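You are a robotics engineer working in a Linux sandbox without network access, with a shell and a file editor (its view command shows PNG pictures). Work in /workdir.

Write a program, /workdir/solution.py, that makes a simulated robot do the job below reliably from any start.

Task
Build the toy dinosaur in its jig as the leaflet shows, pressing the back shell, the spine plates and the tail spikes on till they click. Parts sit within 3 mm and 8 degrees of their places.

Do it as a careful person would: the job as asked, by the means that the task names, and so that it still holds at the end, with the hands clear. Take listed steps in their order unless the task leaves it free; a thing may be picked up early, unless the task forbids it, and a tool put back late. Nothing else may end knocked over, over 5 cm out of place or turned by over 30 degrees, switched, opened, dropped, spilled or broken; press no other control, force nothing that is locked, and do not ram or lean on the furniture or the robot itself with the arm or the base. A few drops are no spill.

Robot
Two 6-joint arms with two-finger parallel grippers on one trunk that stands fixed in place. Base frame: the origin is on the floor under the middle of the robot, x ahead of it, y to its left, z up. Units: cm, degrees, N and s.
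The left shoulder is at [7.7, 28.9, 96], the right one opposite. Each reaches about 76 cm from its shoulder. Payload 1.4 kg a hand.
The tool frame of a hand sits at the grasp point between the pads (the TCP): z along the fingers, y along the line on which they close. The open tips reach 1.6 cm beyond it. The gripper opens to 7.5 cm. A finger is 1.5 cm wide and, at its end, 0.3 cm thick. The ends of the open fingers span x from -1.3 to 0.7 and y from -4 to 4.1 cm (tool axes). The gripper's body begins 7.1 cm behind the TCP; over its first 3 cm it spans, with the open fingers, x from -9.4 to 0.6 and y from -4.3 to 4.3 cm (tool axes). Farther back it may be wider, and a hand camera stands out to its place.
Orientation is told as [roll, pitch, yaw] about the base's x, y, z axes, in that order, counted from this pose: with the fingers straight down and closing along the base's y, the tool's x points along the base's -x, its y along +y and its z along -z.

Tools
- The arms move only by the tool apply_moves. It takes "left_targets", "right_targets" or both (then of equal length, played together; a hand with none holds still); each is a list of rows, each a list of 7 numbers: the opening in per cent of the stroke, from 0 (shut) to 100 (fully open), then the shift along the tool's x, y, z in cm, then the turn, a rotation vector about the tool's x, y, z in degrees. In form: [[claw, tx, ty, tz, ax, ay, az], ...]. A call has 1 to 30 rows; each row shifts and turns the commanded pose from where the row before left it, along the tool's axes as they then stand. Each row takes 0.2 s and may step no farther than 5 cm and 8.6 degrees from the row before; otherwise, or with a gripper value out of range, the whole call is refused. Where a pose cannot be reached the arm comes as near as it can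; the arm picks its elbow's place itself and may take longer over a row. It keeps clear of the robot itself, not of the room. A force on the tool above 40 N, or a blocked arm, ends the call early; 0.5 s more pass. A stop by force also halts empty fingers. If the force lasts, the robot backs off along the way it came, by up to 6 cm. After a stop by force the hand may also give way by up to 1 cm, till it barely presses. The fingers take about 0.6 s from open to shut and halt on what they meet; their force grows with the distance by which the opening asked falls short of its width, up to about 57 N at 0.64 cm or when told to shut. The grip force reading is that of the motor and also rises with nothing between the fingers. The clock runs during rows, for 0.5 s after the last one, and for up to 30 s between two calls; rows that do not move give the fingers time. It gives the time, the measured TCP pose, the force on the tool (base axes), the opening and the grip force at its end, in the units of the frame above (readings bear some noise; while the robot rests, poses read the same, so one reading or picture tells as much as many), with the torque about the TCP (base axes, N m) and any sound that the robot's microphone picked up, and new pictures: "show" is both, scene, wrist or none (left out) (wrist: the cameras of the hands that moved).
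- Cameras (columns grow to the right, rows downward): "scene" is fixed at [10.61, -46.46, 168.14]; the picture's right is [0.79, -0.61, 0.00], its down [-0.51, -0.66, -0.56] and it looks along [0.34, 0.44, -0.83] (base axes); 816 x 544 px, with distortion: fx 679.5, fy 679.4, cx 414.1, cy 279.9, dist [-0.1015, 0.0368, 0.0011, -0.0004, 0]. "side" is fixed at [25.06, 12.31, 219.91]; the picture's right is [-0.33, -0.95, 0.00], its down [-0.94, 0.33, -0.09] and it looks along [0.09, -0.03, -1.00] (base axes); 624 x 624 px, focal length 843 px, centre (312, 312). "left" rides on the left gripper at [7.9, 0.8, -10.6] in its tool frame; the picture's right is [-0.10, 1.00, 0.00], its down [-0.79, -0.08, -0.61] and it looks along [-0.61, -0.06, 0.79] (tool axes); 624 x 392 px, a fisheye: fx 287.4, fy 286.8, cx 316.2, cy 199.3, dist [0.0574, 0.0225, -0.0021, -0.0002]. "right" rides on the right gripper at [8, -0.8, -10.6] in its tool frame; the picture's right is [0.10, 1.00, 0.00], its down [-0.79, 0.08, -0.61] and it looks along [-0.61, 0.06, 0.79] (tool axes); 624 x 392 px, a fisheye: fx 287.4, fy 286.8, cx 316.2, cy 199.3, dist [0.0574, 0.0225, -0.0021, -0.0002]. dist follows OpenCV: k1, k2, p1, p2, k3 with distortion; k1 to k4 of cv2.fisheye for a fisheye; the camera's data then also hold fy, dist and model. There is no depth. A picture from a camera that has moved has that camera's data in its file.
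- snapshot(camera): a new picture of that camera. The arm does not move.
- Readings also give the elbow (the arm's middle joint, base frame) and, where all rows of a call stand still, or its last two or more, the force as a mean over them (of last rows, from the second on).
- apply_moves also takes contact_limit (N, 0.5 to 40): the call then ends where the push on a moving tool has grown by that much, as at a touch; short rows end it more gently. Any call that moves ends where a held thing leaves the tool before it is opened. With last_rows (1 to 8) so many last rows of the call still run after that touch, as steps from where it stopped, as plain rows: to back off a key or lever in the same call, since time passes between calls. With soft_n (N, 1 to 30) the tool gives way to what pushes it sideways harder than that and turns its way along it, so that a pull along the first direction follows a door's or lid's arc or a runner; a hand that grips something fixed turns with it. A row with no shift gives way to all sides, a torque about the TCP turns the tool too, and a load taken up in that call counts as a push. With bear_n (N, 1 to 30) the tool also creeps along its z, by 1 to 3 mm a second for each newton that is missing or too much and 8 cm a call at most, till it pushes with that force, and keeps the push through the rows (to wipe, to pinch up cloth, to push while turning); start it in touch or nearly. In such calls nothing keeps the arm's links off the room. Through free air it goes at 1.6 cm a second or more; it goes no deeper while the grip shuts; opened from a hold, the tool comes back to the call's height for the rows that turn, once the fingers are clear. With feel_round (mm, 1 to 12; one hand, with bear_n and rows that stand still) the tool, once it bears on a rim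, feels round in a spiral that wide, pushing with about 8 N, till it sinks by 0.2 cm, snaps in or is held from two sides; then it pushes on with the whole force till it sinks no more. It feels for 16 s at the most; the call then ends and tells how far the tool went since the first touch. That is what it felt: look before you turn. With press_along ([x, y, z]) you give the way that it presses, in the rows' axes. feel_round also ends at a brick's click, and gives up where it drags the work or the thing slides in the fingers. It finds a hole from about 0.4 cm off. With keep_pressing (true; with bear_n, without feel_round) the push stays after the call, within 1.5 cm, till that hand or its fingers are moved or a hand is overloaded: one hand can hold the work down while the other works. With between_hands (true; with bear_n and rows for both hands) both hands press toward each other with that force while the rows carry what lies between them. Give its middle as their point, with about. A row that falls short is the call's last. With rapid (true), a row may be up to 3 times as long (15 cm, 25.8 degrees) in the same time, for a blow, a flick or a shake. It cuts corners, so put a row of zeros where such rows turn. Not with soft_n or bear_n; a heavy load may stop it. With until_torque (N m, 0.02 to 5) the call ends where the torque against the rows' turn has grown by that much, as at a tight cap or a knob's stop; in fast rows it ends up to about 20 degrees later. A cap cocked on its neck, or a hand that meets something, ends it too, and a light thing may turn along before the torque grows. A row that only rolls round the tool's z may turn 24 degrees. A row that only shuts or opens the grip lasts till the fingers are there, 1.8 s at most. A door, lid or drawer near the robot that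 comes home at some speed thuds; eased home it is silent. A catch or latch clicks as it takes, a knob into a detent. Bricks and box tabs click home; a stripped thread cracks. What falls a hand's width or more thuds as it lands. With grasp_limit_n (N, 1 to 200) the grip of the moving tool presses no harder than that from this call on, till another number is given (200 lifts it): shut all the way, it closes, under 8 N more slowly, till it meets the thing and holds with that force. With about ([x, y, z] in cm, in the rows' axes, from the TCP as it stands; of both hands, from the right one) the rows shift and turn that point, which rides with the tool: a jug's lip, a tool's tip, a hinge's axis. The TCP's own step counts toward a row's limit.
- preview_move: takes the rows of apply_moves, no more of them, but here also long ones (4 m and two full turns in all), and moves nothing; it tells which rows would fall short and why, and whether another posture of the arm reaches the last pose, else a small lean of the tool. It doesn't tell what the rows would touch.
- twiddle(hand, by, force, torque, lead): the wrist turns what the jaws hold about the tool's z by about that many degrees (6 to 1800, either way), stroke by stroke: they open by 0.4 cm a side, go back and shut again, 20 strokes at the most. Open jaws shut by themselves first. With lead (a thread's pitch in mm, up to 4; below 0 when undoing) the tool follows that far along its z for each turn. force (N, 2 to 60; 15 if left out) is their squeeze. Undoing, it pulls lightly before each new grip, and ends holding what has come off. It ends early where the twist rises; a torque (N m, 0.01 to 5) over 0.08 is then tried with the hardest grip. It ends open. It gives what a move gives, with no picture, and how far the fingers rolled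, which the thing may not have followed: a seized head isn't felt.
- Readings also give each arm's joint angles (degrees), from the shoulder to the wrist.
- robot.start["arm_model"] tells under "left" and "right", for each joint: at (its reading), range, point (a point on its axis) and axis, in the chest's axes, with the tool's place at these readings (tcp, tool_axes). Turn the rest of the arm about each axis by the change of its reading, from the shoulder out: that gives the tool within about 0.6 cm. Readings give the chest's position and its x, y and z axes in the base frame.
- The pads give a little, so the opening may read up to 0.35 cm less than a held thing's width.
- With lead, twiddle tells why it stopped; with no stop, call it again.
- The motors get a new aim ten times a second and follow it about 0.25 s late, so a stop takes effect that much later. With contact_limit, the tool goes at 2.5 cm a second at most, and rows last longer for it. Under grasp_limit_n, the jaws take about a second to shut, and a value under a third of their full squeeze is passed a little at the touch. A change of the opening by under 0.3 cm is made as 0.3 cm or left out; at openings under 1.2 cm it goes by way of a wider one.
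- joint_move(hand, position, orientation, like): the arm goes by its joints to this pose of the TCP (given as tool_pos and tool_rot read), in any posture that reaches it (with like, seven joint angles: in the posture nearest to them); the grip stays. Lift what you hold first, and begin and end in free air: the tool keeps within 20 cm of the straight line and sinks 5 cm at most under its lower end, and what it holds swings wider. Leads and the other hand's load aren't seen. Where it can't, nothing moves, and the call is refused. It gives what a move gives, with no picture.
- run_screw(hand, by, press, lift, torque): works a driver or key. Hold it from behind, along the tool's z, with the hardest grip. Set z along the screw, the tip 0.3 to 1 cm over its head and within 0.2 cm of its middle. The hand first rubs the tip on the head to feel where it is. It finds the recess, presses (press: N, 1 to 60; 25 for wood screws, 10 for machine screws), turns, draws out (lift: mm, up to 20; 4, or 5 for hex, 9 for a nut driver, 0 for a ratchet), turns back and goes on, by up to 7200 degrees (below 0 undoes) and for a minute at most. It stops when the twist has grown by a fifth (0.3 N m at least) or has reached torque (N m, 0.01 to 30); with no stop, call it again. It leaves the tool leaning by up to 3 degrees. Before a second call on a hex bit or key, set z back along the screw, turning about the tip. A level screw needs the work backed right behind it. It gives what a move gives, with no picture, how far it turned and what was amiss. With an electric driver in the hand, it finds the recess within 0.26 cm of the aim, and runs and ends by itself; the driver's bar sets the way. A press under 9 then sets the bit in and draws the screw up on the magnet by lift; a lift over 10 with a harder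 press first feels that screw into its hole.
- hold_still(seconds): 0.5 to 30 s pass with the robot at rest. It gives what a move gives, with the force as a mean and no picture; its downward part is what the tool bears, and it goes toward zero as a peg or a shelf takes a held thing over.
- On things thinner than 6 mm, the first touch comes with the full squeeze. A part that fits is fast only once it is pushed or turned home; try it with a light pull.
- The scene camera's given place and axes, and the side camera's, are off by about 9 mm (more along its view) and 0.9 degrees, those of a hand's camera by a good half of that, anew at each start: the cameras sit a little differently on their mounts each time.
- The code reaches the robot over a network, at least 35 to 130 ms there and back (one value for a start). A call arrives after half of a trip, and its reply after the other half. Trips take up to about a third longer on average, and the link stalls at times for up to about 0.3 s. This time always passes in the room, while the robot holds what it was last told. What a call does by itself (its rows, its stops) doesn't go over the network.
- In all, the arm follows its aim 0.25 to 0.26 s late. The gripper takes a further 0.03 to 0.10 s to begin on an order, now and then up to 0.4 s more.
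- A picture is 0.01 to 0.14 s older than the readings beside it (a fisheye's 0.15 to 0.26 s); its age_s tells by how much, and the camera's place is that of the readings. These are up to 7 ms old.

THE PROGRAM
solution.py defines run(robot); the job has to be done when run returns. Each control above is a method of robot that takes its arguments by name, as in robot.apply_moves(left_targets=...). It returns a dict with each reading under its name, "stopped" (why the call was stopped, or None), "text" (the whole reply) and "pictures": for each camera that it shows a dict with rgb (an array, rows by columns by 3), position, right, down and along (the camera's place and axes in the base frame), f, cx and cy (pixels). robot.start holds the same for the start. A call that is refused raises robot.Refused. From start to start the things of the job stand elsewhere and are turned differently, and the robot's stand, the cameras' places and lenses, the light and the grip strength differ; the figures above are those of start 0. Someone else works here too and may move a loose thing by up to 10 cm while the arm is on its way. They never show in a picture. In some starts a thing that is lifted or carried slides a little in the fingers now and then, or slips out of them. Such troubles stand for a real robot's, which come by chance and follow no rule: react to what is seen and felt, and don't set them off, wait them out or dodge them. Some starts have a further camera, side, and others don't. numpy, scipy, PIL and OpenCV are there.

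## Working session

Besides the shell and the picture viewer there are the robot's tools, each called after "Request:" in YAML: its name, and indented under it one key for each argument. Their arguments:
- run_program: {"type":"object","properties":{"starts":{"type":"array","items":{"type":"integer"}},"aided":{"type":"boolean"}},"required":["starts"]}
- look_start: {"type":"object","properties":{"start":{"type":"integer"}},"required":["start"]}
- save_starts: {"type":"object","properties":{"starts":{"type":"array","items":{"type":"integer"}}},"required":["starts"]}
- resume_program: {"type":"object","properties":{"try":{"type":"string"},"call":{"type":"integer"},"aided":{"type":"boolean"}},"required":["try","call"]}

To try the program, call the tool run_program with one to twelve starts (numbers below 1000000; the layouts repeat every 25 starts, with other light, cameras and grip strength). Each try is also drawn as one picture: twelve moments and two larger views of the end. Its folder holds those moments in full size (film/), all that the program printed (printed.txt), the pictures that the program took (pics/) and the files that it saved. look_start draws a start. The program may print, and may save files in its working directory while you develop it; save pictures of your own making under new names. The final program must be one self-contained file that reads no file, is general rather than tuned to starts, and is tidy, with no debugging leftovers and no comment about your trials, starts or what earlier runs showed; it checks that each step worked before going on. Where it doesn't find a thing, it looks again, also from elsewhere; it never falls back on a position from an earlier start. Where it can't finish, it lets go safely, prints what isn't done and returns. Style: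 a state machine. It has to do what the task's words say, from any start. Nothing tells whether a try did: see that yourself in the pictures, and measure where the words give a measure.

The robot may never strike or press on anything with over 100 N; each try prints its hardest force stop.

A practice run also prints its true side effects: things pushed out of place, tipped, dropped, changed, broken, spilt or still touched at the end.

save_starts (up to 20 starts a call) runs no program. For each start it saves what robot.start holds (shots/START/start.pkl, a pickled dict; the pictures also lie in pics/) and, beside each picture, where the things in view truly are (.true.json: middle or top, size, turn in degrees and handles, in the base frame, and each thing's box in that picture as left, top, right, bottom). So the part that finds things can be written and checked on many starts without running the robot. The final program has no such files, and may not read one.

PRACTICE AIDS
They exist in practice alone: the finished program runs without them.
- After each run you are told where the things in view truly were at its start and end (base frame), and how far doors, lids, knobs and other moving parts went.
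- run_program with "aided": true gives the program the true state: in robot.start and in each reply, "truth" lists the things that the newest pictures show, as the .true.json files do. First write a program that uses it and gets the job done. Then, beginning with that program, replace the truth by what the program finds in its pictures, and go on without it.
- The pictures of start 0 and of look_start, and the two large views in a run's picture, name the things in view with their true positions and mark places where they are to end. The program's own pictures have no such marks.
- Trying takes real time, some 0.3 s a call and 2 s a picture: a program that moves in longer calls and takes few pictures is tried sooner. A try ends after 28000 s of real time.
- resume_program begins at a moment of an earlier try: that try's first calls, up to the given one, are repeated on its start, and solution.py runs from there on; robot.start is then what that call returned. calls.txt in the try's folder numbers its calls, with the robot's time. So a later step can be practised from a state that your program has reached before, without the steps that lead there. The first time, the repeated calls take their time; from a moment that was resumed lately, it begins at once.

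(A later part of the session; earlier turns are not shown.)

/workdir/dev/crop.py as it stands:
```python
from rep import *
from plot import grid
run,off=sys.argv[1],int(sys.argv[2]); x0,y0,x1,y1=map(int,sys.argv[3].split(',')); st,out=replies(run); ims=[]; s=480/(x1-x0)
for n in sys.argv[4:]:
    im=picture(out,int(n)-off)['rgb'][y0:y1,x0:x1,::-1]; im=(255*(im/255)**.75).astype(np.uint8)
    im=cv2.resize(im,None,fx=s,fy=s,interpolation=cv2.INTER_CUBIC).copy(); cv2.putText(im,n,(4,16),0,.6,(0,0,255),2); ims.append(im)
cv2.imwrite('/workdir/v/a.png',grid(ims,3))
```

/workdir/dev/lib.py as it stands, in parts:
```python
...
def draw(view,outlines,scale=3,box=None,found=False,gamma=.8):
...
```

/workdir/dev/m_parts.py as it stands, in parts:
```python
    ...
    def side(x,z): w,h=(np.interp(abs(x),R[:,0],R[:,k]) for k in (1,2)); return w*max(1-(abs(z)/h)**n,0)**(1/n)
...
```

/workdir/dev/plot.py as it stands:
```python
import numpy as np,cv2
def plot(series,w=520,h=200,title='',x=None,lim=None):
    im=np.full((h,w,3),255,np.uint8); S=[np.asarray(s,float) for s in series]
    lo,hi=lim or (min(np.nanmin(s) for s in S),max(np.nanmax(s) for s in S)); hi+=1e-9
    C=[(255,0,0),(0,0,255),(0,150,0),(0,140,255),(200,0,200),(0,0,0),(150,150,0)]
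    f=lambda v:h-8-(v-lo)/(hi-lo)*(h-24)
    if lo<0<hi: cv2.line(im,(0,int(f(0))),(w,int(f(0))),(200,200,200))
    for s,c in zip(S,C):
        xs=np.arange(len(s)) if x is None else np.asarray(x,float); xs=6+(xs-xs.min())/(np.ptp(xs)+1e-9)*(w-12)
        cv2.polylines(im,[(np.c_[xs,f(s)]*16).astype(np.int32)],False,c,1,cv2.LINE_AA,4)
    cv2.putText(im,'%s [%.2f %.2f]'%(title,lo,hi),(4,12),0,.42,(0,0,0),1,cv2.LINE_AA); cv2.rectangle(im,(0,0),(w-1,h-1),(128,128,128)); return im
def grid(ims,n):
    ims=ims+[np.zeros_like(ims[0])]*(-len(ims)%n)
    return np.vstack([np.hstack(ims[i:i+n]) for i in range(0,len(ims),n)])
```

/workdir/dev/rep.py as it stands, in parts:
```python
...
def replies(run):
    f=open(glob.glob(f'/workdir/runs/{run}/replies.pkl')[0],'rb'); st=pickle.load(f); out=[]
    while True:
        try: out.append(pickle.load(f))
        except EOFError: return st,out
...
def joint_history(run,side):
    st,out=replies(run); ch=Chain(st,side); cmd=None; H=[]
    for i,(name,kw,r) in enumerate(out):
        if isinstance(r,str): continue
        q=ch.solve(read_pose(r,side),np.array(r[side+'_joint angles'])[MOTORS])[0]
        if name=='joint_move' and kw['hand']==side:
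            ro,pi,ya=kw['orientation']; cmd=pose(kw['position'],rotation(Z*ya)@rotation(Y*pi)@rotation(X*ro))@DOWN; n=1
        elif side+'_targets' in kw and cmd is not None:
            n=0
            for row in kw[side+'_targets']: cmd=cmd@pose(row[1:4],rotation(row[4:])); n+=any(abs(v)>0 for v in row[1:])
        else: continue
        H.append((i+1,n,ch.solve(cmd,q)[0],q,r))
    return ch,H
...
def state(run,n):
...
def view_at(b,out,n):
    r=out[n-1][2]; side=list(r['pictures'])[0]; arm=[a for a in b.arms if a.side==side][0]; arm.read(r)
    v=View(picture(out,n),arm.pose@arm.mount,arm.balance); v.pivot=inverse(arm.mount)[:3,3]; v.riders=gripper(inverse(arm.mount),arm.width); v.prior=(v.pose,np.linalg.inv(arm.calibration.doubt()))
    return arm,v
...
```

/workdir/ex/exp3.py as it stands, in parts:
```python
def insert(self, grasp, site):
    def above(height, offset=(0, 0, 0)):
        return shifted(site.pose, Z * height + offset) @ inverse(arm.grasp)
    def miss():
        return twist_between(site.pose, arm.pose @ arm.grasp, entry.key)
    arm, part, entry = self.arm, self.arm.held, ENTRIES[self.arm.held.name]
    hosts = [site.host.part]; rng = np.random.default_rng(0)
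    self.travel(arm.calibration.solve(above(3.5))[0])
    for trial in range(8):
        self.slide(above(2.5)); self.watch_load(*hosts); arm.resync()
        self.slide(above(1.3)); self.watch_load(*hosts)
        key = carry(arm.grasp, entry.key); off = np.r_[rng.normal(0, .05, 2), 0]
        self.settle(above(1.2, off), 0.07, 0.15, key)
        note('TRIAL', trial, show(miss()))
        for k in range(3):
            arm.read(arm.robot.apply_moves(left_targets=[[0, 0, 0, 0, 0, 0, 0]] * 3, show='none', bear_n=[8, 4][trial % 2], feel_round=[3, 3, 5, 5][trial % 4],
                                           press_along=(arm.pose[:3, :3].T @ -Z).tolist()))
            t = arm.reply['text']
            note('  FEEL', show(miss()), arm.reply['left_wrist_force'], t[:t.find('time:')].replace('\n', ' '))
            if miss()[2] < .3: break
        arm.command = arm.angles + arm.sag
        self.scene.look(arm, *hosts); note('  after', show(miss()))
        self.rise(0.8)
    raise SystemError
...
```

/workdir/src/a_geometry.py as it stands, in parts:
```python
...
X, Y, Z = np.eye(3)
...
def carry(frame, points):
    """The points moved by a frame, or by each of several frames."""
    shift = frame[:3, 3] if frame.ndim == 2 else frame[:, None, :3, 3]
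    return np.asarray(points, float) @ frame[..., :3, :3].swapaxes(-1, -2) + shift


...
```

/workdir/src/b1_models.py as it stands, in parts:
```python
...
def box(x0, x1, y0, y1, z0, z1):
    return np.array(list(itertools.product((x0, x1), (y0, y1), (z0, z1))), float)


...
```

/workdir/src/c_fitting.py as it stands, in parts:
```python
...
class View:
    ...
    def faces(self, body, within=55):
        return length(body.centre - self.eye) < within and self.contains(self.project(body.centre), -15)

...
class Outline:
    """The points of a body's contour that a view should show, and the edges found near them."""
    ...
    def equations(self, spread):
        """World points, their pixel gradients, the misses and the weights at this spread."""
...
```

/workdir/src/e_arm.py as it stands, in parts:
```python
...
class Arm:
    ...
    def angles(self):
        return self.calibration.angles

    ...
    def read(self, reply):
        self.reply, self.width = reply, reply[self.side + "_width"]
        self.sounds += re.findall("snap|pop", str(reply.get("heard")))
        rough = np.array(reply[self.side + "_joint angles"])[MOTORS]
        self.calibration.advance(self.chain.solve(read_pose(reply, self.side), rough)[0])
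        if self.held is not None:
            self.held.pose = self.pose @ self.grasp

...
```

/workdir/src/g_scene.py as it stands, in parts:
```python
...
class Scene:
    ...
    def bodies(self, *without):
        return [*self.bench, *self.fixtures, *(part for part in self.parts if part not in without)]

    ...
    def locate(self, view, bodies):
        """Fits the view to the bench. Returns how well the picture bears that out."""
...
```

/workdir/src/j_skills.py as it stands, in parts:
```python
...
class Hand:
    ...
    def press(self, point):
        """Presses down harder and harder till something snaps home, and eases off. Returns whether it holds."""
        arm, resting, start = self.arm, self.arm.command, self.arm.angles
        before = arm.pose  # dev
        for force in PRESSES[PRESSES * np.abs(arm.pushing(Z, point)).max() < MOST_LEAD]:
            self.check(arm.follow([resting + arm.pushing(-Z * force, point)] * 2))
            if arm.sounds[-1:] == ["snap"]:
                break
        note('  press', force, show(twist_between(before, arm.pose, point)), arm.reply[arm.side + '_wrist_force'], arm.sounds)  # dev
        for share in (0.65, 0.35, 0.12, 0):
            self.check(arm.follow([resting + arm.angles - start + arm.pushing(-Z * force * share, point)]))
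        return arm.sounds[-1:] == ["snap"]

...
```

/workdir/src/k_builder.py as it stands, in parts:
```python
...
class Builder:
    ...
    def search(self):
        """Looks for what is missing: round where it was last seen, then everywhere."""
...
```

```bash
cd /workdir && cat > ev.sh <<'E'
# ev.sh RUN_startN [from] [to] : short list of events
awk -v a=${2:-0} -v b=${3:-99999} '$1>=a && $1<=b' /workdir/runs/$1/log.txt | python3 -c "
import sys,re
o=[]
for l in sys.stdin:
    w=l.split()
    if len(w)<3: continue
    n,k=w[0],w[2]
    if k=='PLAN':
        m=re.match(r'PLAN (.*) (left|right) cost (\S+) from (\[.*?\]) to (.*?) (\[.*?\]) (rough)?',' '.join(w[2:])+' ')
        o.append('\n%s %s %s c%s %s'%(n,m[1].replace(' on the ','@').replace(' plate',''),m[2][0],m[3],'' if m[5]==m[1] else '->'+(m[6] if m[5]=='None' else m[5].replace(' on the ','@').replace(' plate',''))+(m[7] or '')))
    elif k=='enter': o.append('e'+re.search(r'> (\S+)',l)[1])
    elif k=='press': o.append('p'+w[3]+('S' if 'snap' in l else ''))
    elif k=='EXAMINE': o.append('X%s(%s%s)'%(n,w[4],re.search(r'\[.*?\]',l)[0]))
    elif k in('MISHAP','REPLAN','GONE','REFUSED','NO'): o.append('<%s %s>'%(n,' '.join(w[2:])[:70]))
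    elif k=='!' and ('pop' in l or 'thud' in l): o.append('<%s %s>'%(n,' '.join(w[4:])[:40]))
    elif k=='missing' and w[3]!='[]': o.append(' '.join(w[2:]))
print(' '.join(o))
"
E
for s in 26 27; do echo == $s; bash ev.sh 027_start$s; done
```

```text
== 26

50 belly shell l c0.0  e-7 
98 leg r c1.4  e-1 
159 leg l c0.0  e3 
216 leg l c5.6 ->[10.3 4.5 0. ] 
255 leg l c1.4  e6 
314 leg l c2.6  e29 
368 head l c0.9  e1 
423 tail l c1.0  e29 
474 back shell l c2.1  e27 p20S 
564 small@back r c1.7  e29 p16S 
629 medium@back r c1.5  e14 p16S 
688 large@back r c1.0  e19 p16S 
749 medium@back r c0.9  X778(0.67[-0.4 0.2 0.1|-0.4 1.1 -0.1]) e57 p16S 
809 small@back r c0.5  e10 p12S 
860 small@head r c3.1  e59 <909 MISHAP stopped in row 2 (right hand): the arm was blocked (hand on som> <914 REPLAN cost 1.2 to small plate on the head [ 0. -0. -0.]> X920(0.64[0.5 -0.1 -0.6|0.4 -0.0 0.0]) e55 <947 MISHAP stopped in row 2 (right hand): the arm was blocked (hand on som> <951 REPLAN cost 1.2 to small plate on the head [ 0. -0. 0.]> e12 <973 MISHAP stopped in row 2 (right hand): the arm was blocked (hand on som> <978 REPLAN cost 5.0 to medium plate on the tail [-0. 0. 0.]> e-1 
1008 small@head l c0.0  X1032(0.68[2.2 0.6 -1.6|1.4 -5.0 -0.4]) e-1 p32 <1070 MISHAP the small plate is not where it should be> 
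1138 small@head r c2.9  X1166(0.53[0.3 0.0 -0.2|-0.1 1.5 0.3]) e16 <1186 MISHAP stopped in row 2 (right hand): the arm was blocked (hand on som> <1190 REPLAN cost 2.0 to small plate on the head [0. 0. 0.]> X1196(0.64[0.3 0.0 -0.2|-0.1 0.8 0.4]) e44 e-67 <1236 MISHAP stopped in row 2 (right hand): the arm was blocked (hand on som> <1240 REPLAN cost 1.9 to small plate on the head [0. 0. 0.]> e15 <1267 MISHAP stopped in row 2 (right hand): the arm was blocked (hand on som> <1272 REPLAN cost 1.9 to small plate on the head [0. 0. 0.]> e28 <1296 MISHAP stopped in row 2 (right hand): the arm was blocked (hand on som> <1300 REPLAN cost 1.9 to small plate on the head [0. 0. 0.]> e-32 <1329 MISHAP stopped in row 2 (right hand): the arm was blocked (hand on som> <1333 REPLAN cost 52.7 to None [-10.3 -8.2 0.9]> X1339(0.42[0.4 -0.2 -1.1|-0.4 -4.0 0.8])
== 27

50 belly shell l c0.4  e-7 
98 leg l c1.8  e6 
158 leg l c1.5  <195 MISHAP stopped in row 1 (left hand): the force on the tool passed its > <199 REPLAN cost 5.9 to None [-11.1 4. 0. ]> X205(0.52[-4.3 -0.7 0.3|-2.7 9.1 2.2]) <205 MISHAP the leg has slid in the fingers> <209 REPLAN cost 6.3 to None [-11.1 4. 0. ]> <240 MISHAP the leg is not where it should be> 
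245 leg l c1.6  e34 
304 leg l c9.6 ->[10.5 -3.7 0. ] 
342 leg r c1.6  e1 
403 leg r c55.2 ->[-11.8 3.7 0.6]rough 
451 leg r c15.2 ->[-10.5 -33.5 1.2] 
492 leg r c9.4 ->[-10.8 -4.5 0. ] 
535 leg r c2.4  e43 e49 X626(0.81[-0.4 -0.1 0.8|-0.2 -0.2 -0.7]) e38 
655 head r c4.0  e34 
710 tail r c0.3  e105 e-3 
794 back shell l c8.2  X827(0.56[-1.1 -1.6 1.8|1.2 -0.3 1.7]) e25 p20S 
887 small@back r c3.4  <888 None thud, thud> e-118 <938 MISHAP stopped in row 2 (right hand): the arm was blocked; the command> <943 REPLAN cost 2.0 to small plate on the back [0. 0. 0.]> e17 <969 MISHAP stopped in row 2 (right hand): the arm was blocked; the command> <974 REPLAN cost 2.0 to small plate on the back [0. 0. 0.]> e-125 <1008 MISHAP stopped in row 2 (right hand): the arm was blocked; the command> <1013 REPLAN cost 2.0 to small plate on the back [0. 0. 0.]> e53 <1045 MISHAP stopped in row 2 (right hand): the arm was blocked; the command> <1050 REPLAN cost 2.0 to small plate on the back [0. 0. 0.]> e54 <1091 MISHAP stopped in row 2 (right hand): the arm was blocked; the command> <1096 REPLAN cost 2.0 to small plate on the back [0. 0. 0.]> e-66 <1127 MISHAP stopped in row 2 (right hand): the arm was blocked; the command> <1131 REPLAN cost 2.0 to small plate on the back [0. 0. 0.]> e-143 <1165 MISHAP stopped in row 2 (right hand): the arm was blocked; the command> <1170 REPLAN cost 2.0 to small plate on the back [0. 0. 0.]> e67 <1202 MISHAP stopped in row 2 (right hand): the arm was blocked; the command> <1207 REPLAN cost 2.0 to small plate on the back [0. 0. 0.]> e-53 <1241 MISHAP stopped in row 2 (right hand): the arm was blocked; the command> <1246 REPLAN cost 57.1 to None [-10.1 4.2 0.8]>
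```

```bash
cd /workdir && sed -i 's/\[:70\]/.replace("stopped in row ","r").replace(" plate","").replace(" on the ","@").replace("hand): the arm was ","")[:42]/' ev.sh; for s in 28 29 30 33; do echo == $s; bash ev.sh 027_start$s; done
```

```text
== 28
== 29
== 30
== 33ev.sh: line 15: syntax error near unexpected token `)'
ev.sh: line 15: `    elif k in('MISHAP','REPLAN','GONE','REFUSED','NO'): o.append('<%s %s>'%(n,' '.join(w[2:]).replace("stopped in row ","r").replace(" plate","").replace(" on the ","@").replace("hand): the arm was ","")[:42]))'
ev.sh: line 15: syntax error near unexpected token `)'
ev.sh: line 15: `    elif k in('MISHAP','REPLAN','GONE','REFUSED','NO'): o.append('<%s %s>'%(n,' '.join(w[2:]).replace("stopped in row ","r").replace(" plate","").replace(" on the ","@").replace("hand): the arm was ","")[:42]))'
ev.sh: line 15: syntax error near unexpected token `)'
ev.sh: line 15: `    elif k in('MISHAP','REPLAN','GONE','REFUSED','NO'): o.append('<%s %s>'%(n,' '.join(w[2:]).replace("stopped in row ","r").replace(" plate","").replace(" on the ","@").replace("hand): the arm was ","")[:42]))'
ev.sh: line 15: syntax error near unexpected token `)'
ev.sh: line 15: `    elif k in('MISHAP','REPLAN','GONE','REFUSED','NO'): o.append('<%s %s>'%(n,' '.join(w[2:]).replace("stopped in row ","r").replace(" plate","").replace(" on the ","@").replace("hand): the arm was ","")[:42]))'
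```

```bash
cd /workdir && rm ev.sh && cat > dev/ev.py <<'E'
# ev.py RUN_startN [from] [to] : short list of events
import sys,re,glob
a,b=[int(x) for x in sys.argv[2:4]]+[0,99999][len(sys.argv[2:4]):]
for f in sorted(glob.glob('/workdir/runs/%s*/log.txt'%sys.argv[1])):
  o=['==',f.split('/')[3]]
  sh=lambda s:s.replace(' on the ','@').replace(' plate','').replace('stopped in row ','r').replace('hand): the arm was ','').replace('the ','').replace(' shell','')
  for l in open(f):
    w=l.split()
    if 'Error' in l: o.append(l)
    if len(w)<3 or not w[0].isdigit() or not a<=int(w[0])<=b: continue
    n,k=w[0],w[2]
    if k=='PLAN':
        m=re.match(r'PLAN (.*) (left|right) cost (\S+) from (\[.*?\]) to (.*?) (\[.*?\]) (rough)?',' '.join(w[2:])+' ')
        o.append('| %s %s %s%.0f%s'%(n,sh(m[1]),m[2][0],float(m[3]),'' if m[5]==m[1] else '->'+(m[6] if m[5]=='None' else sh(m[5]))+(m[7] or '')))
    elif k=='enter': o.append('e'+re.search(r'> (\S+)',l)[1])
    elif k=='press': o.append('p'+w[3]+('S' if 'snap' in l else ''))
    elif k=='EXAMINE':
        v=[float(x) for x in re.search(r'\[(.*?)\]',l)[1].replace('|',' ').split()]
        o.append('X(%s %.1fmm %.0fd)'%(w[4],sum(x*x for x in v[:3])**.5,sum(x*x for x in v[3:])**.5))
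    elif k in('MISHAP','REPLAN','GONE','REFUSED','NO','NOTE'): o.append('<%s %s>'%(n,sh(' '.join(w[2+(k in('MISHAP','NOTE')):]))[:38]))
    elif k=='!' and ('pop' in l or 'thud' in l): o.append('<%s %s>'%(n,' '.join(w[4:])[:30]))
    elif k=='missing' and w[3]!='[]': o.append(' '.join(w[2:]))
  print(' '.join(o))
E
for s in 28 29 30 33; do python3 dev/ev.py 027_start$s; done
```

```text
== 027_start28 | 50 belly l0 e-0 | 98 leg l2 X(0.72 0.6mm 1d) e7 | 168 leg l0 e2 | 230 leg l5->[-11. 0.3 0. ] | 265 leg r1 e19 | 325 leg l4->[-10.5 7.4 0. ] | 364 leg l0 e4 | 424 head l2 e15 | 479 tail l0 e19 | 535 back l2 e36 p20S | 623 small@back r2 e15 p16S | 681 medium@back l1 e75 e20 p12S | 776 large@back r1 X(0.32 0.6mm 2d) e17 p16S | 843 medium@back r1 e72 e72 X(0.64 0.9mm 3d) e71 e22 p12S | 999 small@back r0 e20 p16S | 1057 small@head l2 e56 p6S | 1119 medium@tail r0 e25 p16S | 1179 small@tail r0 e89 e89 X(0.38 0.9mm 7d) <1287 small has slid in fingers> <1291 REPLAN cost 0.6 to small@tail [ 0. -0.> e56 e58 X(0.44 0.3mm 2d) e49 e59 e69 e53 X(0.44 0.5mm 4d) e102 X(0.44 0.7mm 5d) e107 <1506 small does not go in> <1510 REPLAN cost 4.4 to rack [0. 0. 0.]> e16 | 1538 small@tail r0 e22 p32 <1596 small is not where it should be> <1664 no small is to be seen> | 1699 small@tail linf->[ 4.8 -23.4 0.6] <1699 no small is within reach> <1770 no small is to be seen> <1841 no small is to be seen> <1913 no small is to be seen> <1985 no small is to be seen>
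== 027_start29 missing ['spike'] | 73 belly l0 X(0.72 6.0mm 3d) <97 belly has slid in fingers> <102 REPLAN cost 0.0 to belly [0. 0. 0.]> e-19 | 130 leg l1 X(0.69 1.0mm 1d) e2 | 196 leg l0 e-15 | 255 leg l5->[-10.5 7.4 0. ] | 293 leg l1 e7 | 349 leg l0 e-3 | 412 head r4 e27 | 470 tail l0 e13 | 527 back l1 e21 p20S | 610 small@back l2 e2 p16S | 664 medium@back l2 e6 p12S | 723 large@back r2 e10 p16S | 779 medium@back r2 e67 p12S | 837 small@back r1 e70 e67 X(0.66 0.5mm 1d) e72 e14 p16S | 984 small@head l3 e6 p16S | 1041 medium@tail r0 e3 p16S | 1099 small@tail r0 X(0.54 1.2mm 6d) <1124 small has slid in fingers> <1128 REPLAN cost 4.1 to rack [0. 0. 0.]> e2 | 1163 small@tail r0 e14 p16S | 1219 tail spike r3 X(0.69 1.4mm 2d) e7 p12S | 1277 tail spike r8->[-11. -23.2 0.6] | 1310 tail spike r4 X(0.67 0.8mm 2d) e9 p12S | 1380 tail spike r11->[-10.5 -25. 0.6] | 1418 tail spike l7 X(0.68 0.8mm 1d) e68 e65 <1517 arm found no way> <1518 arm found no way> <1522 REPLAN cost 5.7 to tail spike [ 0. -0.> X(0.62 0.3mm 1d) e58 <1554 arm found no way> <1555 arm found no way> <1556 arm found no way> <1557 arm found no way> <1558 arm found no way> <1559 arm found no way> <1560 arm found no way> <1561 arm found no way> <1562 arm found no way> <1563 arm found no way>
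== 027_start30 | 52 belly l0 e-10 | 98 leg l3 e14 | 156 leg l0 e3 | 219 leg l5->[-10.8 3.5 0. ] | 258 leg l1 e37 | 319 leg l6->[10. 7.4 0. ] | 356 leg l0 e-0 | 424 head l2 e-11 | 487 tail l0 e6 | 542 back l9->[-10.7 -7.9 0.9]rough <553 arm found no way> <554 arm found no way> <555 arm found no way> <556 arm found no way> <557 arm found no way> <558 arm found no way> <559 arm found no way> <560 arm found no way> <561 arm found no way> <562 arm found no way> <563 arm found no way> <564 arm found no way>
== 027_start33 missing ['spike'] | 73 belly l0 e-8 | 122 leg l4 e41 e46 X(0.78 0.4mm 1d) e92 e87 e67 e51 X(0.78 0.1mm 1d) e69 e45 <365 leg does not go in> <369 REPLAN cost 5.6 to None [-10.5 3.4 0. > | 386 leg l1 e-2 | 445 leg l0 e0 | 499 leg l5->[-10.8 -0.5 0. ] | 539 leg l1 e82 e42 X(0.72 1.1mm 0d) e50 e89 e105 | 695 leg l10->[-10.2 1.3 0. ] | 731 leg l6->[-10.2 0.5 0. ] X(0.76 0.6mm 4d) | 770 leg l1 e-9 | 838 head l0 e17 | 892 tail l0 e13 | 948 back l14->[-2.1 24.1 0.8]rough <962 r1 (left hand): force@tool passed its > | 967 back l15->[-2.1 24.1 0.7]rough <970 back is not where it should be> | 981 back l17->[-2. 24. 0.7]rough | 1049 back l0 e37 p24S | 1136 small@back r6->medium@tail e54 e-18 | 1209 small@back l0 X(0.68 2.3mm 7d) <1239 small has slid in fingers> <1239 REPLAN cost 0.4 to small@back [0. 0. 0> e33 p32 | 1283 medium@back r6->small@tail e49 e53 | 1361 medium@back l0 X(0.67 0.6mm 2d) e15 p16S | 1423 large@back r8->small@tail e56 <1473 large is not where it should be> | 1478 large@back l0 X(0.48 0.9mm 2d) e18 p16S | 1539 medium@back r4 e65 e62 X(0.71 2.3mm 1d) e52 e56 e9 p12S | 1692 small@back r3 e63 e40 p12S | 1768 small@head r10->medium@tail e41 e43 X(0.65 1.0mm 4d) e-4 <1853 small is not where it should be> | 1865 small@head r9->medium@tail e44 e37 <1935 small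 is not where it should be> | 1947 small@head l19->[-12.5 4.4 0.3]rough <1950 small is not where it should be> | 1955 small@head r58->[-11. -12.2 0.5]rough <1968 fingers missed small> | 1980 small@head l17->[-10.4 7.4 0.3]rough
```

```bash
cd /workdir && cat > lg.sh <<'E'
# lg.sh RUN_startN from to [grep -v pattern]
awk -v a=$2 -v b=$3 '$1>=a && $1<=b' /workdir/runs/$1*/log.txt | grep -v "${4:-STATE}" | cut -d' ' -f1,3- | cut -c1-${W:-230}
E
bash lg.sh 027_start27 794 900; ls runs/027_start27/film; python3 dev/crop.py 027_start27 0 0,0,624,392 $(grep -o "look#[0-9]*" runs/027_start27/log.txt | cut -c6- | awk '$1>825 && $1<915' | tail -6)
```

```text
794  look#794 0.80 [-0.3 -0.6 -0.5|-0.1 0.1 -0.1] | tail 0.83 [1.0 1.0 0.1|-0.0 -0.2 0.6]
794 PLAN back shell left cost 8.2 from [12.3 35.6  2.2] to back shell [ 0. -0.  0.]  [[0.0, 1.0, 0.0], [0.79, 0.0, -0.61], [-2.0, 0.0, 1.34]]
798  look#798 0.66 [-1.2 1.3 -0.7|0.1 0.2 0.2] | back 0.59 [0.8 0.2 -0.5|0.4 0.1 0.5]
809  look#809 0.66 [-0.8 -0.6 0.7|0.1 0.2 -0.0] | back 0.54 [3.4 -1.4 -0.0|0.1 -0.0 -1.1]
814   lower -6,-12,347 -14,-7,264 -4,-7,244 -28,-10,124 -6,-9,95 0,-1,36 -9,-2,20 -3,-2,5 -2,-2,2 -40,5,59 -18,6,27 -3,6,18 -2,6,8 17,5,26 -26,5,-33
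814   at grasp [-2.6 0.5 -3.3|1.1 1.3 -0.0]
815   width 5.29 of 5.35 force 59.7
816  look#816 0.67 [-0.5 -0.2 0.0|-0.1 0.2 -0.0] | back 0.56 [-3.7 1.8 0.0|-0.3 0.1 1.5]
816   grasp [-1.7 1.8 -0.1|-0.6 1.0 -2.1] glimpse [-0.1 -0.3 0.2|0.2 0.1 0.2]
823  look#823 0.84 [0.6 -0.2 -0.1|0.1 -0.0 0.1] | belly 0.83 [0.0 2.6 -0.1|0.1 0.4 0.6]
823   held 0.59 [-0.6 -0.1 -1.1|0.3 -1.8 -0.1] w 5.29
825  look#825 0.68 [-0.1 0.9 0.2|0.1 -0.1 0.1]
826  look#826 0.85 [0.1 -0.2 0.1|0.0 0.0 -0.0]
827   EXAMINE 2 0.56 [-1.1 -1.6 1.8|1.2 -0.3 1.7] [0.56 0.09 0.11 0.56 0.1  0.13]
835  look#835 0.79 [0.4 0.2 0.9|0.1 0.0 0.1] | belly 0.57 [0.0 0.0 0.0|0.0 0.0 0.0]
850   enter 11,4,72 -7,9,24 -4,10,15 -6,8,-9 | -1,12,39 7,9,27 3,5,14 3,5,12 -4,0,4 -5,1,-2 -5,1,31 -2,-0,18 4,-1,13 2,-1,11 -6,1,-0 > 25 [0.3 -0.9 2.5|-0.9 -0.0 -0.1] [ 0.07 -0.16 -0.62]
858  look#858 0.75 [-0.0 -0.3 -0.5|0.1 0.0 0.0] | back 0.53 [-0.6 0.2 1.8|0.1 0.4 0.2]
861  look#861 0.70 [1.2 1.1 -1.4|0.1 -0.1 0.1] | back 0.59 [0.3 -0.5 -1.6|-0.8 -0.4 0.5]
879   ! apply_moves None snap 
879   press 20 [-2.3 2.2 -3.9|0.7 0.3 -0.4] [-4.4, 3.1, 23.7] ['snap']
887  look#887 0.35 [0.0 0.0 0.0|0.0 0.0 0.0] | back 0.61 [-2.7 -2.0 0.1|-3.1 0.6 -0.1]
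887 PLAN small plate on the back right cost 3.4 from [  5.  -30.8   1.8] to small plate on the back [0. 0. 0.]  [[0.0, 1.0, 0.0], [0.71, 0.0, -0.71], [-0.76, 0.0, 1.67]]
888   ! apply_moves None thud, thud 
891  look#891 0.73 [0.2 -0.1 0.2|0.0 -0.1 0.0] | small plate 0.76 [-0.2 0.5 0.0|-0.0 0.4 1.1]
897  look#897 0.67 [-0.1 -0.0 -0.1|-0.0 -0.1 -0.0] | small plate 0.47 [-0.5 0.4 0.0|0.0 0.3 2.5]
898   lower 2,-2,164 17,-2,118 -17,11,44 -17,13,-15 -12,7,32 -20,8,-4
898   at grasp [-2.0 0.8 -0.4|0.0 -0.5 -1.4]
899   width 0.39 of 0.5 force 59.9
900  look#900 0.69 [-0.1 -0.0 -0.1|0.0 -0.0 0.1] | small plate 0.69 [0.4 0.7 0.1|0.1 -0.9 0.5]
900   grasp [-0.1 0.1 -0.8|-1.5 -0.1 -1.0] glimpse [-0.3 0.1 0.3|-0.3 -1.0 -0.2]
00_0s.png
01_36s.png
02_100s.png
03_148s.png
04_228s.png
05_314s.png
06_508s.png
07_709s.png
08_872s.png
09_1019s.png
10_1253s.png
11_1398s.png
```

View /workdir/v/a.png

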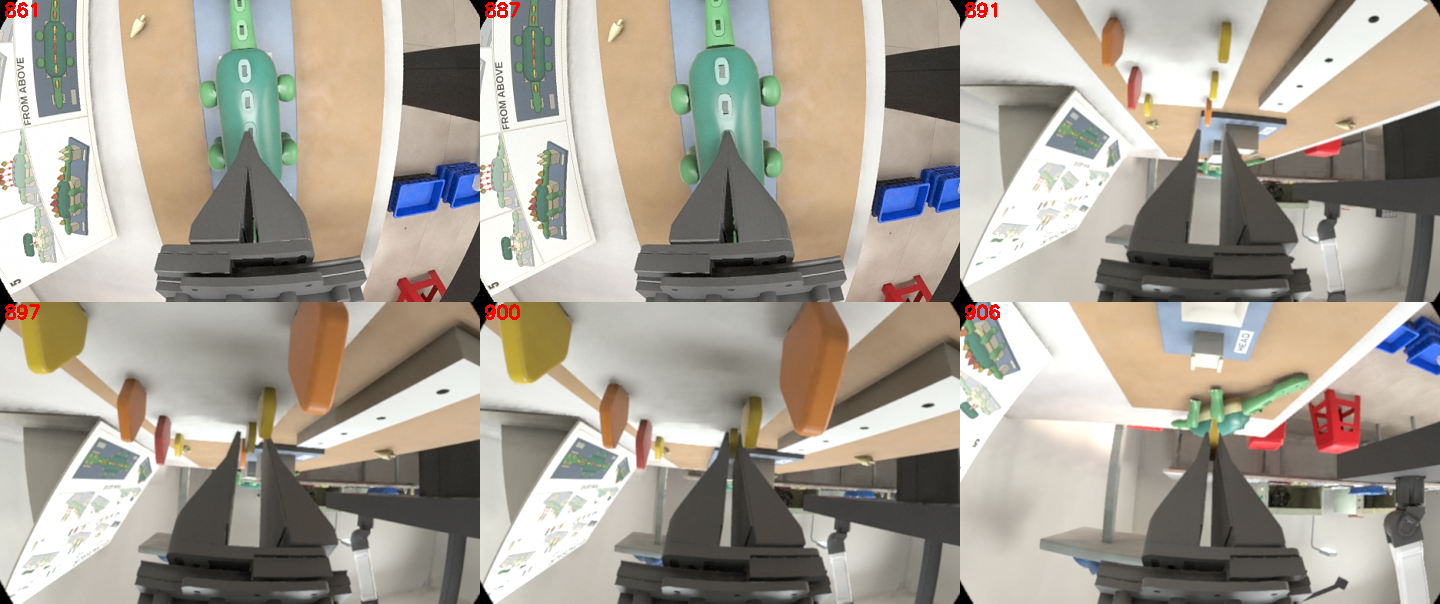

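```bash
cd /workdir && bash lg.sh 027_start27 158 245 | cut -c1-200; echo; bash lg.sh 027_start30 540 556;  echo; bash lg.sh 027_start29 1470 1520
```

```text
158  look#158 0.73 [0.0 -0.2 -0.3|0.1 0.0 -0.1] | leg 0.73 [1.4 -0.9 0.1|0.0 0.7 -0.8]
158 PLAN leg left cost 1.5 from [-3.1 34.8  2.9] to leg [0. 0. 0.]  [[0.0, 1.0, 0.0], [0.38, 0.0, -0.92], [0.42, 0.0, 5.07]]
161  look#161 0.74 [0.5 -0.2 0.7|-0.0 -0.1 -0.1] | leg 0.58 [-0.2 0.0 -0.3|-0.4 -1.3 1.0]
171  look#171 0.74 [0.6 -0.1 0.7|0.0 -0.1 -0.1] | leg 0.63 [-0.3 -0.2 -0.2|1.6 -1.3 -1.0]
175   lower -2,-15,226 1,-3,171 0,2,136 -6,4,80 -1,7,49 -8,5,17 8,4,14 -2,1,2 11,9,60 -8,3,15 3,-1,15 9,12,15 -6,7,1
175   at grasp [-0.6 0.7 0.1|-1.8 1.4 0.0]
176   width 2.46 of 2.58 force 60.1
177  look#177 0.73 [-0.2 -0.4 0.1|-0.1 0.0 -0.0] | leg 0.61 [-0.8 1.0 0.3|-1.4 -1.2 -3.9]
177   grasp [-2.1 -0.8 -0.6|3.5 -1.7 3.0] glimpse [0.1 0.0 -0.3|0.1 0.1 0.3]
183  look#183 0.02 [0.0 0.0 0.0|0.0 0.0 0.0] | belly 0.04 [0.0 0.0 0.0|0.0 0.0 0.0]
183   held 0.56 [0.6 0.2 -0.7|-1.1 1.4 0.2] w 2.44
195   ! apply_moves stopped in row 1 (left hand): the force on the tool passed its limit at 40 N (the readings are from after the stop); the commanded pose is now the measured one None 
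195 MISHAP stopped in row 1 (left hand): the force on the tool passed its limit at 40 N (the readings are from after the stop); the commanded pose is now the measured one
199 REPLAN cost 5.9 to None [-11.1   4.    0. ]
201  look#201 0.70 [0.0 0.8 -0.1|0.1 0.1 -0.0]
201   held 0.64 [0.6 0.3 -1.6|-2.2 4.6 1.2] w 2.44
203  look#203 0.60 [-0.8 1.1 1.6|0.3 -0.1 0.2]
204  look#204 0.69 [0.0 0.2 -0.1|0.0 0.0 0.1]
205   EXAMINE 2 0.52 [-4.3 -0.7 0.3|-2.7 9.1 2.2] [0.52 0.5  0.53 0.51 0.51 0.52]
205 MISHAP the leg has slid in the fingers
209 REPLAN cost 6.3 to None [-11.1   4.    0. ]
211  look#211 0.67 [0.6 -0.9 0.6|-0.1 -0.1 0.0]
211   held 0.59 [0.8 0.2 -0.2|-0.0 -0.9 -0.2] w 2.44
233   down [1.7 -0.7 0.9|0.0 -0.7 -0.1]
240  look#240 0.66 [0.1 -0.3 0.2|-0.0 -0.1 -0.1] | leg 0.00 [0.0 0.0 0.0|0.0 0.0 0.0]
240 MISHAP the leg is not where it should be
245 PLAN leg left cost 1.6 from [-12.8  15.1   2.9] to leg [0. 0. 0.]  [[0.0, 1.0, 0.0], [0.38, 0.0, -0.92], [0.42, 0.0, 5.07]]

542  look#542 0.84 [0.1 0.2 -0.2|0.0 0.0 0.0] | tail 0.81 [0.5 -1.3 0.3|-0.3 0.1 0.0]
542 PLAN back shell left cost 9.1 from [16.8 32.2  1.9] to None [-10.7  -7.9   0.9] rough [[0.28, -0.95, 0.12], [-0.53, -0.26, -0.81], [0.7, 0.33, 1.59]]
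545  look#545 0.74 [-1.1 2.7 0.6|0.1 0.0 0.3] | back 0.76 [1.1 2.9 -1.7|-2.0 3.7 0.1]
553   ! apply_moves None None 
553 MISHAP the arm found no way
554   ! apply_moves None None 
554 MISHAP the arm found no way
555   ! apply_moves None None 
555 MISHAP the arm found no way
556   ! apply_moves None None 
556 MISHAP the arm found no way

1481   enter 0,-8,57 -1,-4,31 -3,1,13 -3,-1,6 5,-15,10 3,-6,7 1,-1,-9 | 1,-5,30 0,-6,30 5,-8,26 5,-10,27 -6,18,9 -2,11,10 -1,6,9 7,-13,11 -0,5,3 > 68 [1.1 1.0 6.6|0.4 -1.4 0.3] [-0.17  0.02 -1.03]
1486  look#1486 0.84 [0.4 0.2 -1.1|0.1 0.1 0.1] | tail 0.63 [0.3 -0.6 0.0|-0.1 -0.1 -0.4]
1486   held 0.77 [-0.2 -0.1 0.4|-0.1 -0.2 -0.1] w 1.05
1498  look#1498 0.84 [0.6 -0.2 0.3|0.1 -0.1 -0.2] | tail 0.58 [0.0 0.0 0.0|0.0 0.0 0.0]
1515   enter -5,-6,56 5,-26,59 2,-19,19 3,-15,12 1,-11,3 | 8,-6,44 3,5,19 2,8,17 4,1,16 3,3,9 10,-20,15 9,-17,15 -4,11,2 > 65 [0.1 1.6 2.1|1.2 -1.7 0.2] [-0.25  0.38 -1.17]
1517   ! apply_moves None None 
1517 MISHAP the arm found no way
1518   ! apply_moves None None 
1518 MISHAP the arm found no way
```

```bash
cd /workdir && cat > dev/txt.py <<'E'
from rep import *
st,out=replies(sys.argv[1]); off=int(sys.argv[2])
for n in sys.argv[3:]:
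    name,kw,r=out[int(n)-1-off]; side='left' if 'left_targets' in kw or kw.get('hand')=='left' else 'right'
    t=r['text']; extra=[l for l in t.split('\n') if not re.match(r'(left|right)_|time|chest',l)]
    print(n,name,side,np.round(kw.get(side+'_targets',[[0]])[-1],2),r[side+'_joint angles'],r[side+'_wrist_force'],' / '.join(extra)[:400])
E
python3 dev/txt.py 027_start30 0 551 552 553 554;python3 dev/txt.py 027_start29 0 1516 1517 1518; python3 dev/txt.py 027_start27 0 182 183; python3 dev/crop.py 027_start27 0 0,0,624,392 177 183 201; sed -n 1,88p src/d_kinematics.py
```

```text
551 apply_moves left [87.57  0.18 -0.18  0.2   0.73  0.34 -0.59] [-17.4, 44.8, 0.0, 90.7, 28.6, 62.2, -57.3] [5.6, 3.9, 2.6] left joints allow a turn about the tool's z of: [60.0, -180.0]
552 apply_moves left [87.57  1.74 -2.78 -0.23 -0.58 -0.32  0.11] [-17.1, 20.0, 0.0, 147.7, -6.4, 61.8, -56.2] [2.8, 1.9, 1.7] left joints allow a turn about the tool's z of: [60.0, -190.0]
553 apply_moves left [87.57  1.42 -2.17 -0.03  0.04  0.04 -0.02] [-17.5, 15.6, 0.0, 156.0, -10.2, 61.7, -57.6] [3.3, 3.0, 3.2] left hand out of reach, approached as far as the arm can: row 25 (row 25: the arm would meet the robot's body; short by 0.8 cm and 0.0 degrees) / left joints allow a turn about the tool's z of: [60.0, 0.0]
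554 apply_moves left [87.57  0.34 -0.29  0.37  0.51  0.29 -0.1 ] [-17.5, 15.6, 0.0, 156.6, -11.3, 61.7, -57.6] [2.0, 3.4, 4.1] left hand out of reach, approached as far as the arm can: row 1 (row 1: the arm would meet the robot's body; short by 0.4 cm and 0.0 degrees) / left joints allow a turn about the tool's z of: [60.0, 0.0]
1516 apply_moves left [ 0.  0.  0.  0.  0.  0. -0.] [66.2, 50.3, 0.0, 110.4, -0.9, 148.5, -109.3] [-1.3, 4.0, 9.5] left joints allow a turn about the tool's z of: [0.0, -230.0]
1517 apply_moves left [ 0. -0. -0. -0. -0.  0.  0.] [66.3, 50.5, 0.0, 110.4, -1.0, 148.6, -109.3] [-0.1, 3.2, 10.1] left hand out of reach, approached as far as the arm can: row 1 (row 1: the arm would meet the robot's body; short by 2.3 cm and 5.0 degrees) / left joints allow a turn about the tool's z of: [0.0, -230.0]
1518 apply_moves left [ 0.   -0.27  0.15  0.07 -0.09  0.28 -0.1 ] [66.3, 50.5, 0.0, 110.4, -1.0, 148.6, -109.3] [-1.1, 2.7, 11.3] left hand out of reach, approached as far as the arm can: row 1 (row 1: the arm would meet the robot's body; short by 0.3 cm and 0.0 degrees) / left joints allow a turn about the tool's z of: [0.0, -230.0]
182 apply_moves left [ 0.  0.  0.  0. -0. -0.  0.] [25.8, 75.0, 0.0, 16.0, 79.0, 103.9, 24.1] [3.5, -1.2, -1.8] left joints allow a turn about the tool's z of: [0.0, -90.0]
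183 apply_moves left [ 0.  0.  0.  0. -0. -0.  0.] [25.8, 74.7, 0.0, 15.8, 78.4, 103.9, 24.1] [2.2, -0.7, -1.9] left joints allow a turn about the tool's z of: [0.0, -90.0]


# ---------------------------------------------------------------- kinematics

MOTORS = [0, 1, 3, 4, 5, 6]


def read_pose(reply, side):
    roll, pitch, yaw = reply[side + "_tool_rot"]
    return pose(reply[side + "_tool_pos"], rotation(Z * yaw) @ rotation(Y * pitch) @ rotation(X * roll)) @ DOWN


class Chain:
    """One arm's joints in the base frame. Angles and poses may come in batches."""

    def __init__(self, start, side):
        model = start["arm_model"][side]
        chest = pose(start["chest position"], np.array(start["chest axes"]).T)
        self.home = np.array(model["at"])[MOTORS]
        self.low, self.high = np.array(model["range"])[MOTORS].T
        self.safe = (np.maximum(self.low + 4, [-180, -60, 28, -90, 25, -180]),
                     np.minimum(self.high - 4, [180, 110, 170, 90, 155, 180]))
        self.points = carry(chest, np.array(model["point"])[MOTORS])
        self.axes = unit(np.array(model["axis"])[MOTORS] @ chest[:3, :3].T)
        left, _, right = np.linalg.svd(np.array(model["tool_axes"]).T)
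        self.tool = chest @ pose(model["tcp"], left @ right)
        self.generators = np.zeros((6, 4, 4))
        for generator, axis, point in zip(self.generators, self.axes, self.points):
            generator[:3, :3] = np.cross(np.eye(3), axis)
            generator[:3, 3] = np.cross(point, axis)

    def links(self, angles):
        """How each of the six links has moved from the home posture."""
        turn = np.radians(angles - self.home)[..., None, None]
        links = np.eye(4) + np.sin(turn) * self.generators + (1 - np.cos(turn)) * (self.generators @ self.generators)
        for k in range(1, 6):
            links[..., k, :, :] = links[..., k - 1, :, :] @ links[..., k, :, :]
        return links

    def forward(self, angles):
        return self.links(angles)[..., 5, :, :] @ self.tool

    def joints(self, angles):
        """The tool's pose, and a point on and the direction of each joint's axis."""
        links = self.links(angles)
        points = (links[..., :3, :3] @ self.points[..., None])[..., 0] + links[..., :3, 3]
        return links[..., 5, :, :] @ self.tool, points, (links[..., :3, :3] @ self.axes[..., None])[..., 0]

    def jacobian(self, angles):
        """The tool's pose, and its shift (cm) and turn (degrees) per degree of each joint."""
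        tool, points, axes = self.joints(angles)
        shift = np.radians(np.cross(axes, tool[..., None, :3, 3] - points))
        return tool, np.concatenate([shift, axes], -1).swapaxes(-1, -2)

    def solve(self, goal, angles=None, limits=None, turn_weight=0.3):
        """Joint angles for the goal, and by how much (about in cm) they miss it."""
        if angles is None:
            angles = self.first_guess(goal)
        low, high = limits or (self.low, self.high)
        scale = np.repeat([1, turn_weight], 3)
        for _ in range(14):
            tool, jacobian = self.jacobian(angles)
            turn = np.cross(tool[..., :3, :3], goal[..., :3, :3], axis=-2).sum(-1) / 2
            miss = np.concatenate([goal[..., :3, 3] - tool[..., :3, 3], np.degrees(turn)], -1) * scale
            if np.abs(miss).max() < 1e-4:
                break
            across = (jacobian * scale[:, None]).swapaxes(-1, -2)
            pull = across @ miss[..., None]
            free = ~np.where(pull[..., 0] < 0, angles <= low, angles >= high)[..., None]
            across = across * free
            step = np.linalg.solve(across @ across.swapaxes(-1, -2) + 2e-5 * np.eye(6), pull * free)[..., 0]
            step *= np.minimum(1, 25 / np.maximum(np.abs(step).max(-1, keepdims=True), 1e-9))
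            angles = np.clip(angles + step, low, high)
        flipped = (tool[..., :3, :3] * goal[..., :3, :3]).sum((-1, -2)) < 1
        return angles, np.linalg.norm(miss, axis=-1) + 30 * flipped

    def first_guess(self, goal):
        """A posture near the goal: the arm swung toward the wrist, the hand rolled to suit."""
        wrist = goal[..., :3, 3] - 16.7 * goal[..., :3, 2] - 4.4 * goal[..., :3, 0] - self.points[0]
        swing = np.arctan2(wrist[..., 1], wrist[..., 0])
        angles = np.zeros(swing.shape + (6,)) + [0, 40, 70, 60, 90, 0]
        angles[..., 0] = np.degrees(swing) * np.sign(self.axes[0, 2])
        outward = np.cos(swing) * goal[..., 0, 2] + np.sin(swing) * goal[..., 1, 2]
        angles[..., 3] -= np.degrees(np.arctan2(outward, -goal[..., 2, 2]))
        tool, _, axes = self.joints(angles)
        sine = (np.cross(tool[..., :3, 1], goal[..., :3, 1]) * axes[..., 5, :]).sum(-1)
        angles[..., 5] = np.degrees(np.arctan2(sine, (tool[..., :3, 1] * goal[..., :3, 1]).sum(-1)))
        return np.clip(angles, self.low, self.high)
```

View /workdir/v/a.png

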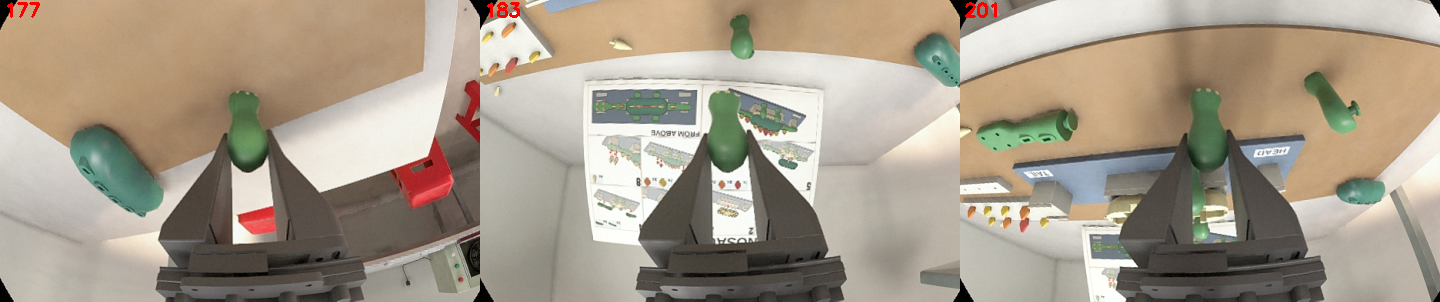

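```bash
cd /workdir && cat > dev/trk.py <<'E'
# trk.py RUN offset a b : believed tool position and rows per call
from rep import *
run,off,a,z=sys.argv[1],*map(int,sys.argv[2:5]); st,out=replies(run); b=state(run,a)
for n in range(a,z+1):
    name,kw,r=out[n-1-off]; side='left' if 'left_targets' in kw or kw.get('hand')=='left' else 'right'; arm=b.arms[side=='right']; arm.read(r)
    rows=np.array(kw.get(side+'_targets',[[0]*7]))
    print(n,side[0],len(rows),'%.1f'%np.linalg.norm(rows[:,1:4],axis=1).sum(),arm.angles.round(1),carry(arm.pose,Z*1.6).round(2),np.round(r[side+'_wrist_force']),r[side+'_width'])
E
python3 dev/trk.py 027_start30 0 544 553; python3 dev/trk.py 027_start27 0 177 188
```

```text
544 l 19 52.5 [-17.4  69.5  32.5  58.1  63.  -57.1] [16.87 32.55  7.97] [2. 1. 2.] 6.6
545 l 1 0.0 [-17.4  69.5  32.6  58.1  63.  -57.1] [16.86 32.55  7.97] [ 3. -0.  2.] 6.6
546 l 2 2.0 [-17.4  74.8  27.5  61.7  62.5 -57.2] [16.06 32.16  5.31] [-5. -2. -1.] 6.6
547 l 1 1.5 [-17.6  76.9  26.1  62.7  61.9 -57.1] [15.6  31.97  4.03] [ 2.  0. -1.] 6.6
548 l 2 1.5 [-17.6  71.6  38.4  53.8  61.7 -56.1] [15.56 31.87  3.39] [12.  4. -2.] 6.6
549 l 2 3.3 [-17.5  62.5  54.4  47.5  62.1 -56.7] [13.27 31.26  4.27] [10.  4. -0.] 6.6
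550 l 4 9.0 [-17.4  50.2  77.7  33.8  62.4 -57.4] [ 9.88 30.33  4.53] [7. 5. 2.] 6.6
551 l 8 16.8 [-17.4  44.8  90.7  28.5  62.2 -57.3] [ 5.86 29.04  3.32] [6. 4. 3.] 6.6
552 l 13 32.8 [-17.1  19.9 147.7  -6.4  61.8 -56.3] [-12.07  23.21   0.3 ] [3. 2. 2.] 6.6
553 l 30 64.2 [-17.5  15.6 155.9 -10.1  61.7 -57.6] [-15.38  22.25   0.2 ] [3. 3. 3.] 6.62
177 l 1 0.0 [-10.8  48.2  83.2  45.8 105.5  51.6] [-3.21 35.19  3.36] [-4. -0.  1.] 2.46
178 l 1 2.4 [-10.9  47.8  82.4  47.5 105.4  51.6] [-3.37 35.21  3.93] [-1.  0. -3.] 2.46
179 l 1 1.1 [-10.9  46.2  81.8  49.  105.4  51.6] [-3.17 35.25  5.35] [-0. -1. -2.] 2.44
180 l 1 1.3 [-10.9  45.2  80.5  51.6 105.4  51.6] [-3.24 35.24  6.56] [-0. -0. -1.] 2.44
181 l 1 1.3 [-10.9  44.7  78.6  54.5 105.4  51.6] [-3.26 35.24  7.74] [ 2.  1. -2.] 2.44
182 l 14 32.9 [ 25.8  76.   13.8  80.1 103.9  24.1] [ 3.17  4.09 10.03] [ 4. -1. -2.] 2.44
183 l 1 0.0 [ 25.9  74.7  15.8  78.3 104.   24.1] [ 3.53  3.9  10.39] [ 2. -1. -2.] 2.44
184 l 1 0.8 [ 25.9  74.3  19.5  75.6 104.   24.2] [3.54 3.89 9.1 ] [ 6. -3. -1.] 2.44
185 l 1 1.2 [ 26.1  65.8  33.7  64.  103.9  24.2] [ 4.83  3.07 10.71] [-0.  0. -0.] 2.44
186 l 3 3.4 [ 26.1  68.3  34.   62.4 104.   24.2] [4.83 3.03 8.32] [-10.   6.   3.] 2.44
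187 l 2 1.3 [ 26.4  65.1  40.8  58.7 104.7  24.6] [4.31 3.18 8.15] [-11.   6.   2.] 2.44
188 l 2 1.8 [ 26.4  67.5  37.2  62.3 104.6  24.7] [3.77 3.41 7.44] [-5.  2.  6.] 2.44
```

```bash
cd /workdir && cat > dev/ov.py <<'E'
# ov.py RUN offset n [n..] : overlay of believed outlines (before the fit); BOX=x0,y0,x1,y1 optional
from rep import *
from plot import grid
run,off=sys.argv[1],int(sys.argv[2]); st,out=replies(run); ims=[]; box=tuple(map(int,os.environ.get('BOX','0,0,624,392').split(',')))
for n in map(int,sys.argv[3:]):
    b=state(run,n+int(os.environ.get('AHEAD',0))); arm,v=view_at(b,out,n-off); B=b.scene.bodies()
    if os.environ.get('FIT'): print(n,b.scene.locate(v,B))
    os_=[o for o in (Outline(v,x,B) for x in b.scene.bench+b.scene.parts if v.faces(x,80) or x in b.scene.bench) if len(o)]
    for o in os_: o.search(4); o.equations(1.5)
    im=draw(v,os_,700/(box[2]-box[0]),box); cv2.putText(im,str(n),(4,16),0,.6,(0,0,255),2); ims.append(im)
cv2.imwrite('/workdir/v/a.png',grid(ims,2))
E
python3 dev/ov.py 027_start27 0 183 201
```

```text
/workdir/dev/lib.py:20: RuntimeWarning: invalid value encountered in power
  im=(255*(view.image[y0:y1,x0:x1,::-1]/255)**gamma).astype(np.uint8)
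/workdir/dev/lib.py:20: RuntimeWarning: invalid value encountered in cast
  im=(255*(view.image[y0:y1,x0:x1,::-1]/255)**gamma).astype(np.uint8)
```

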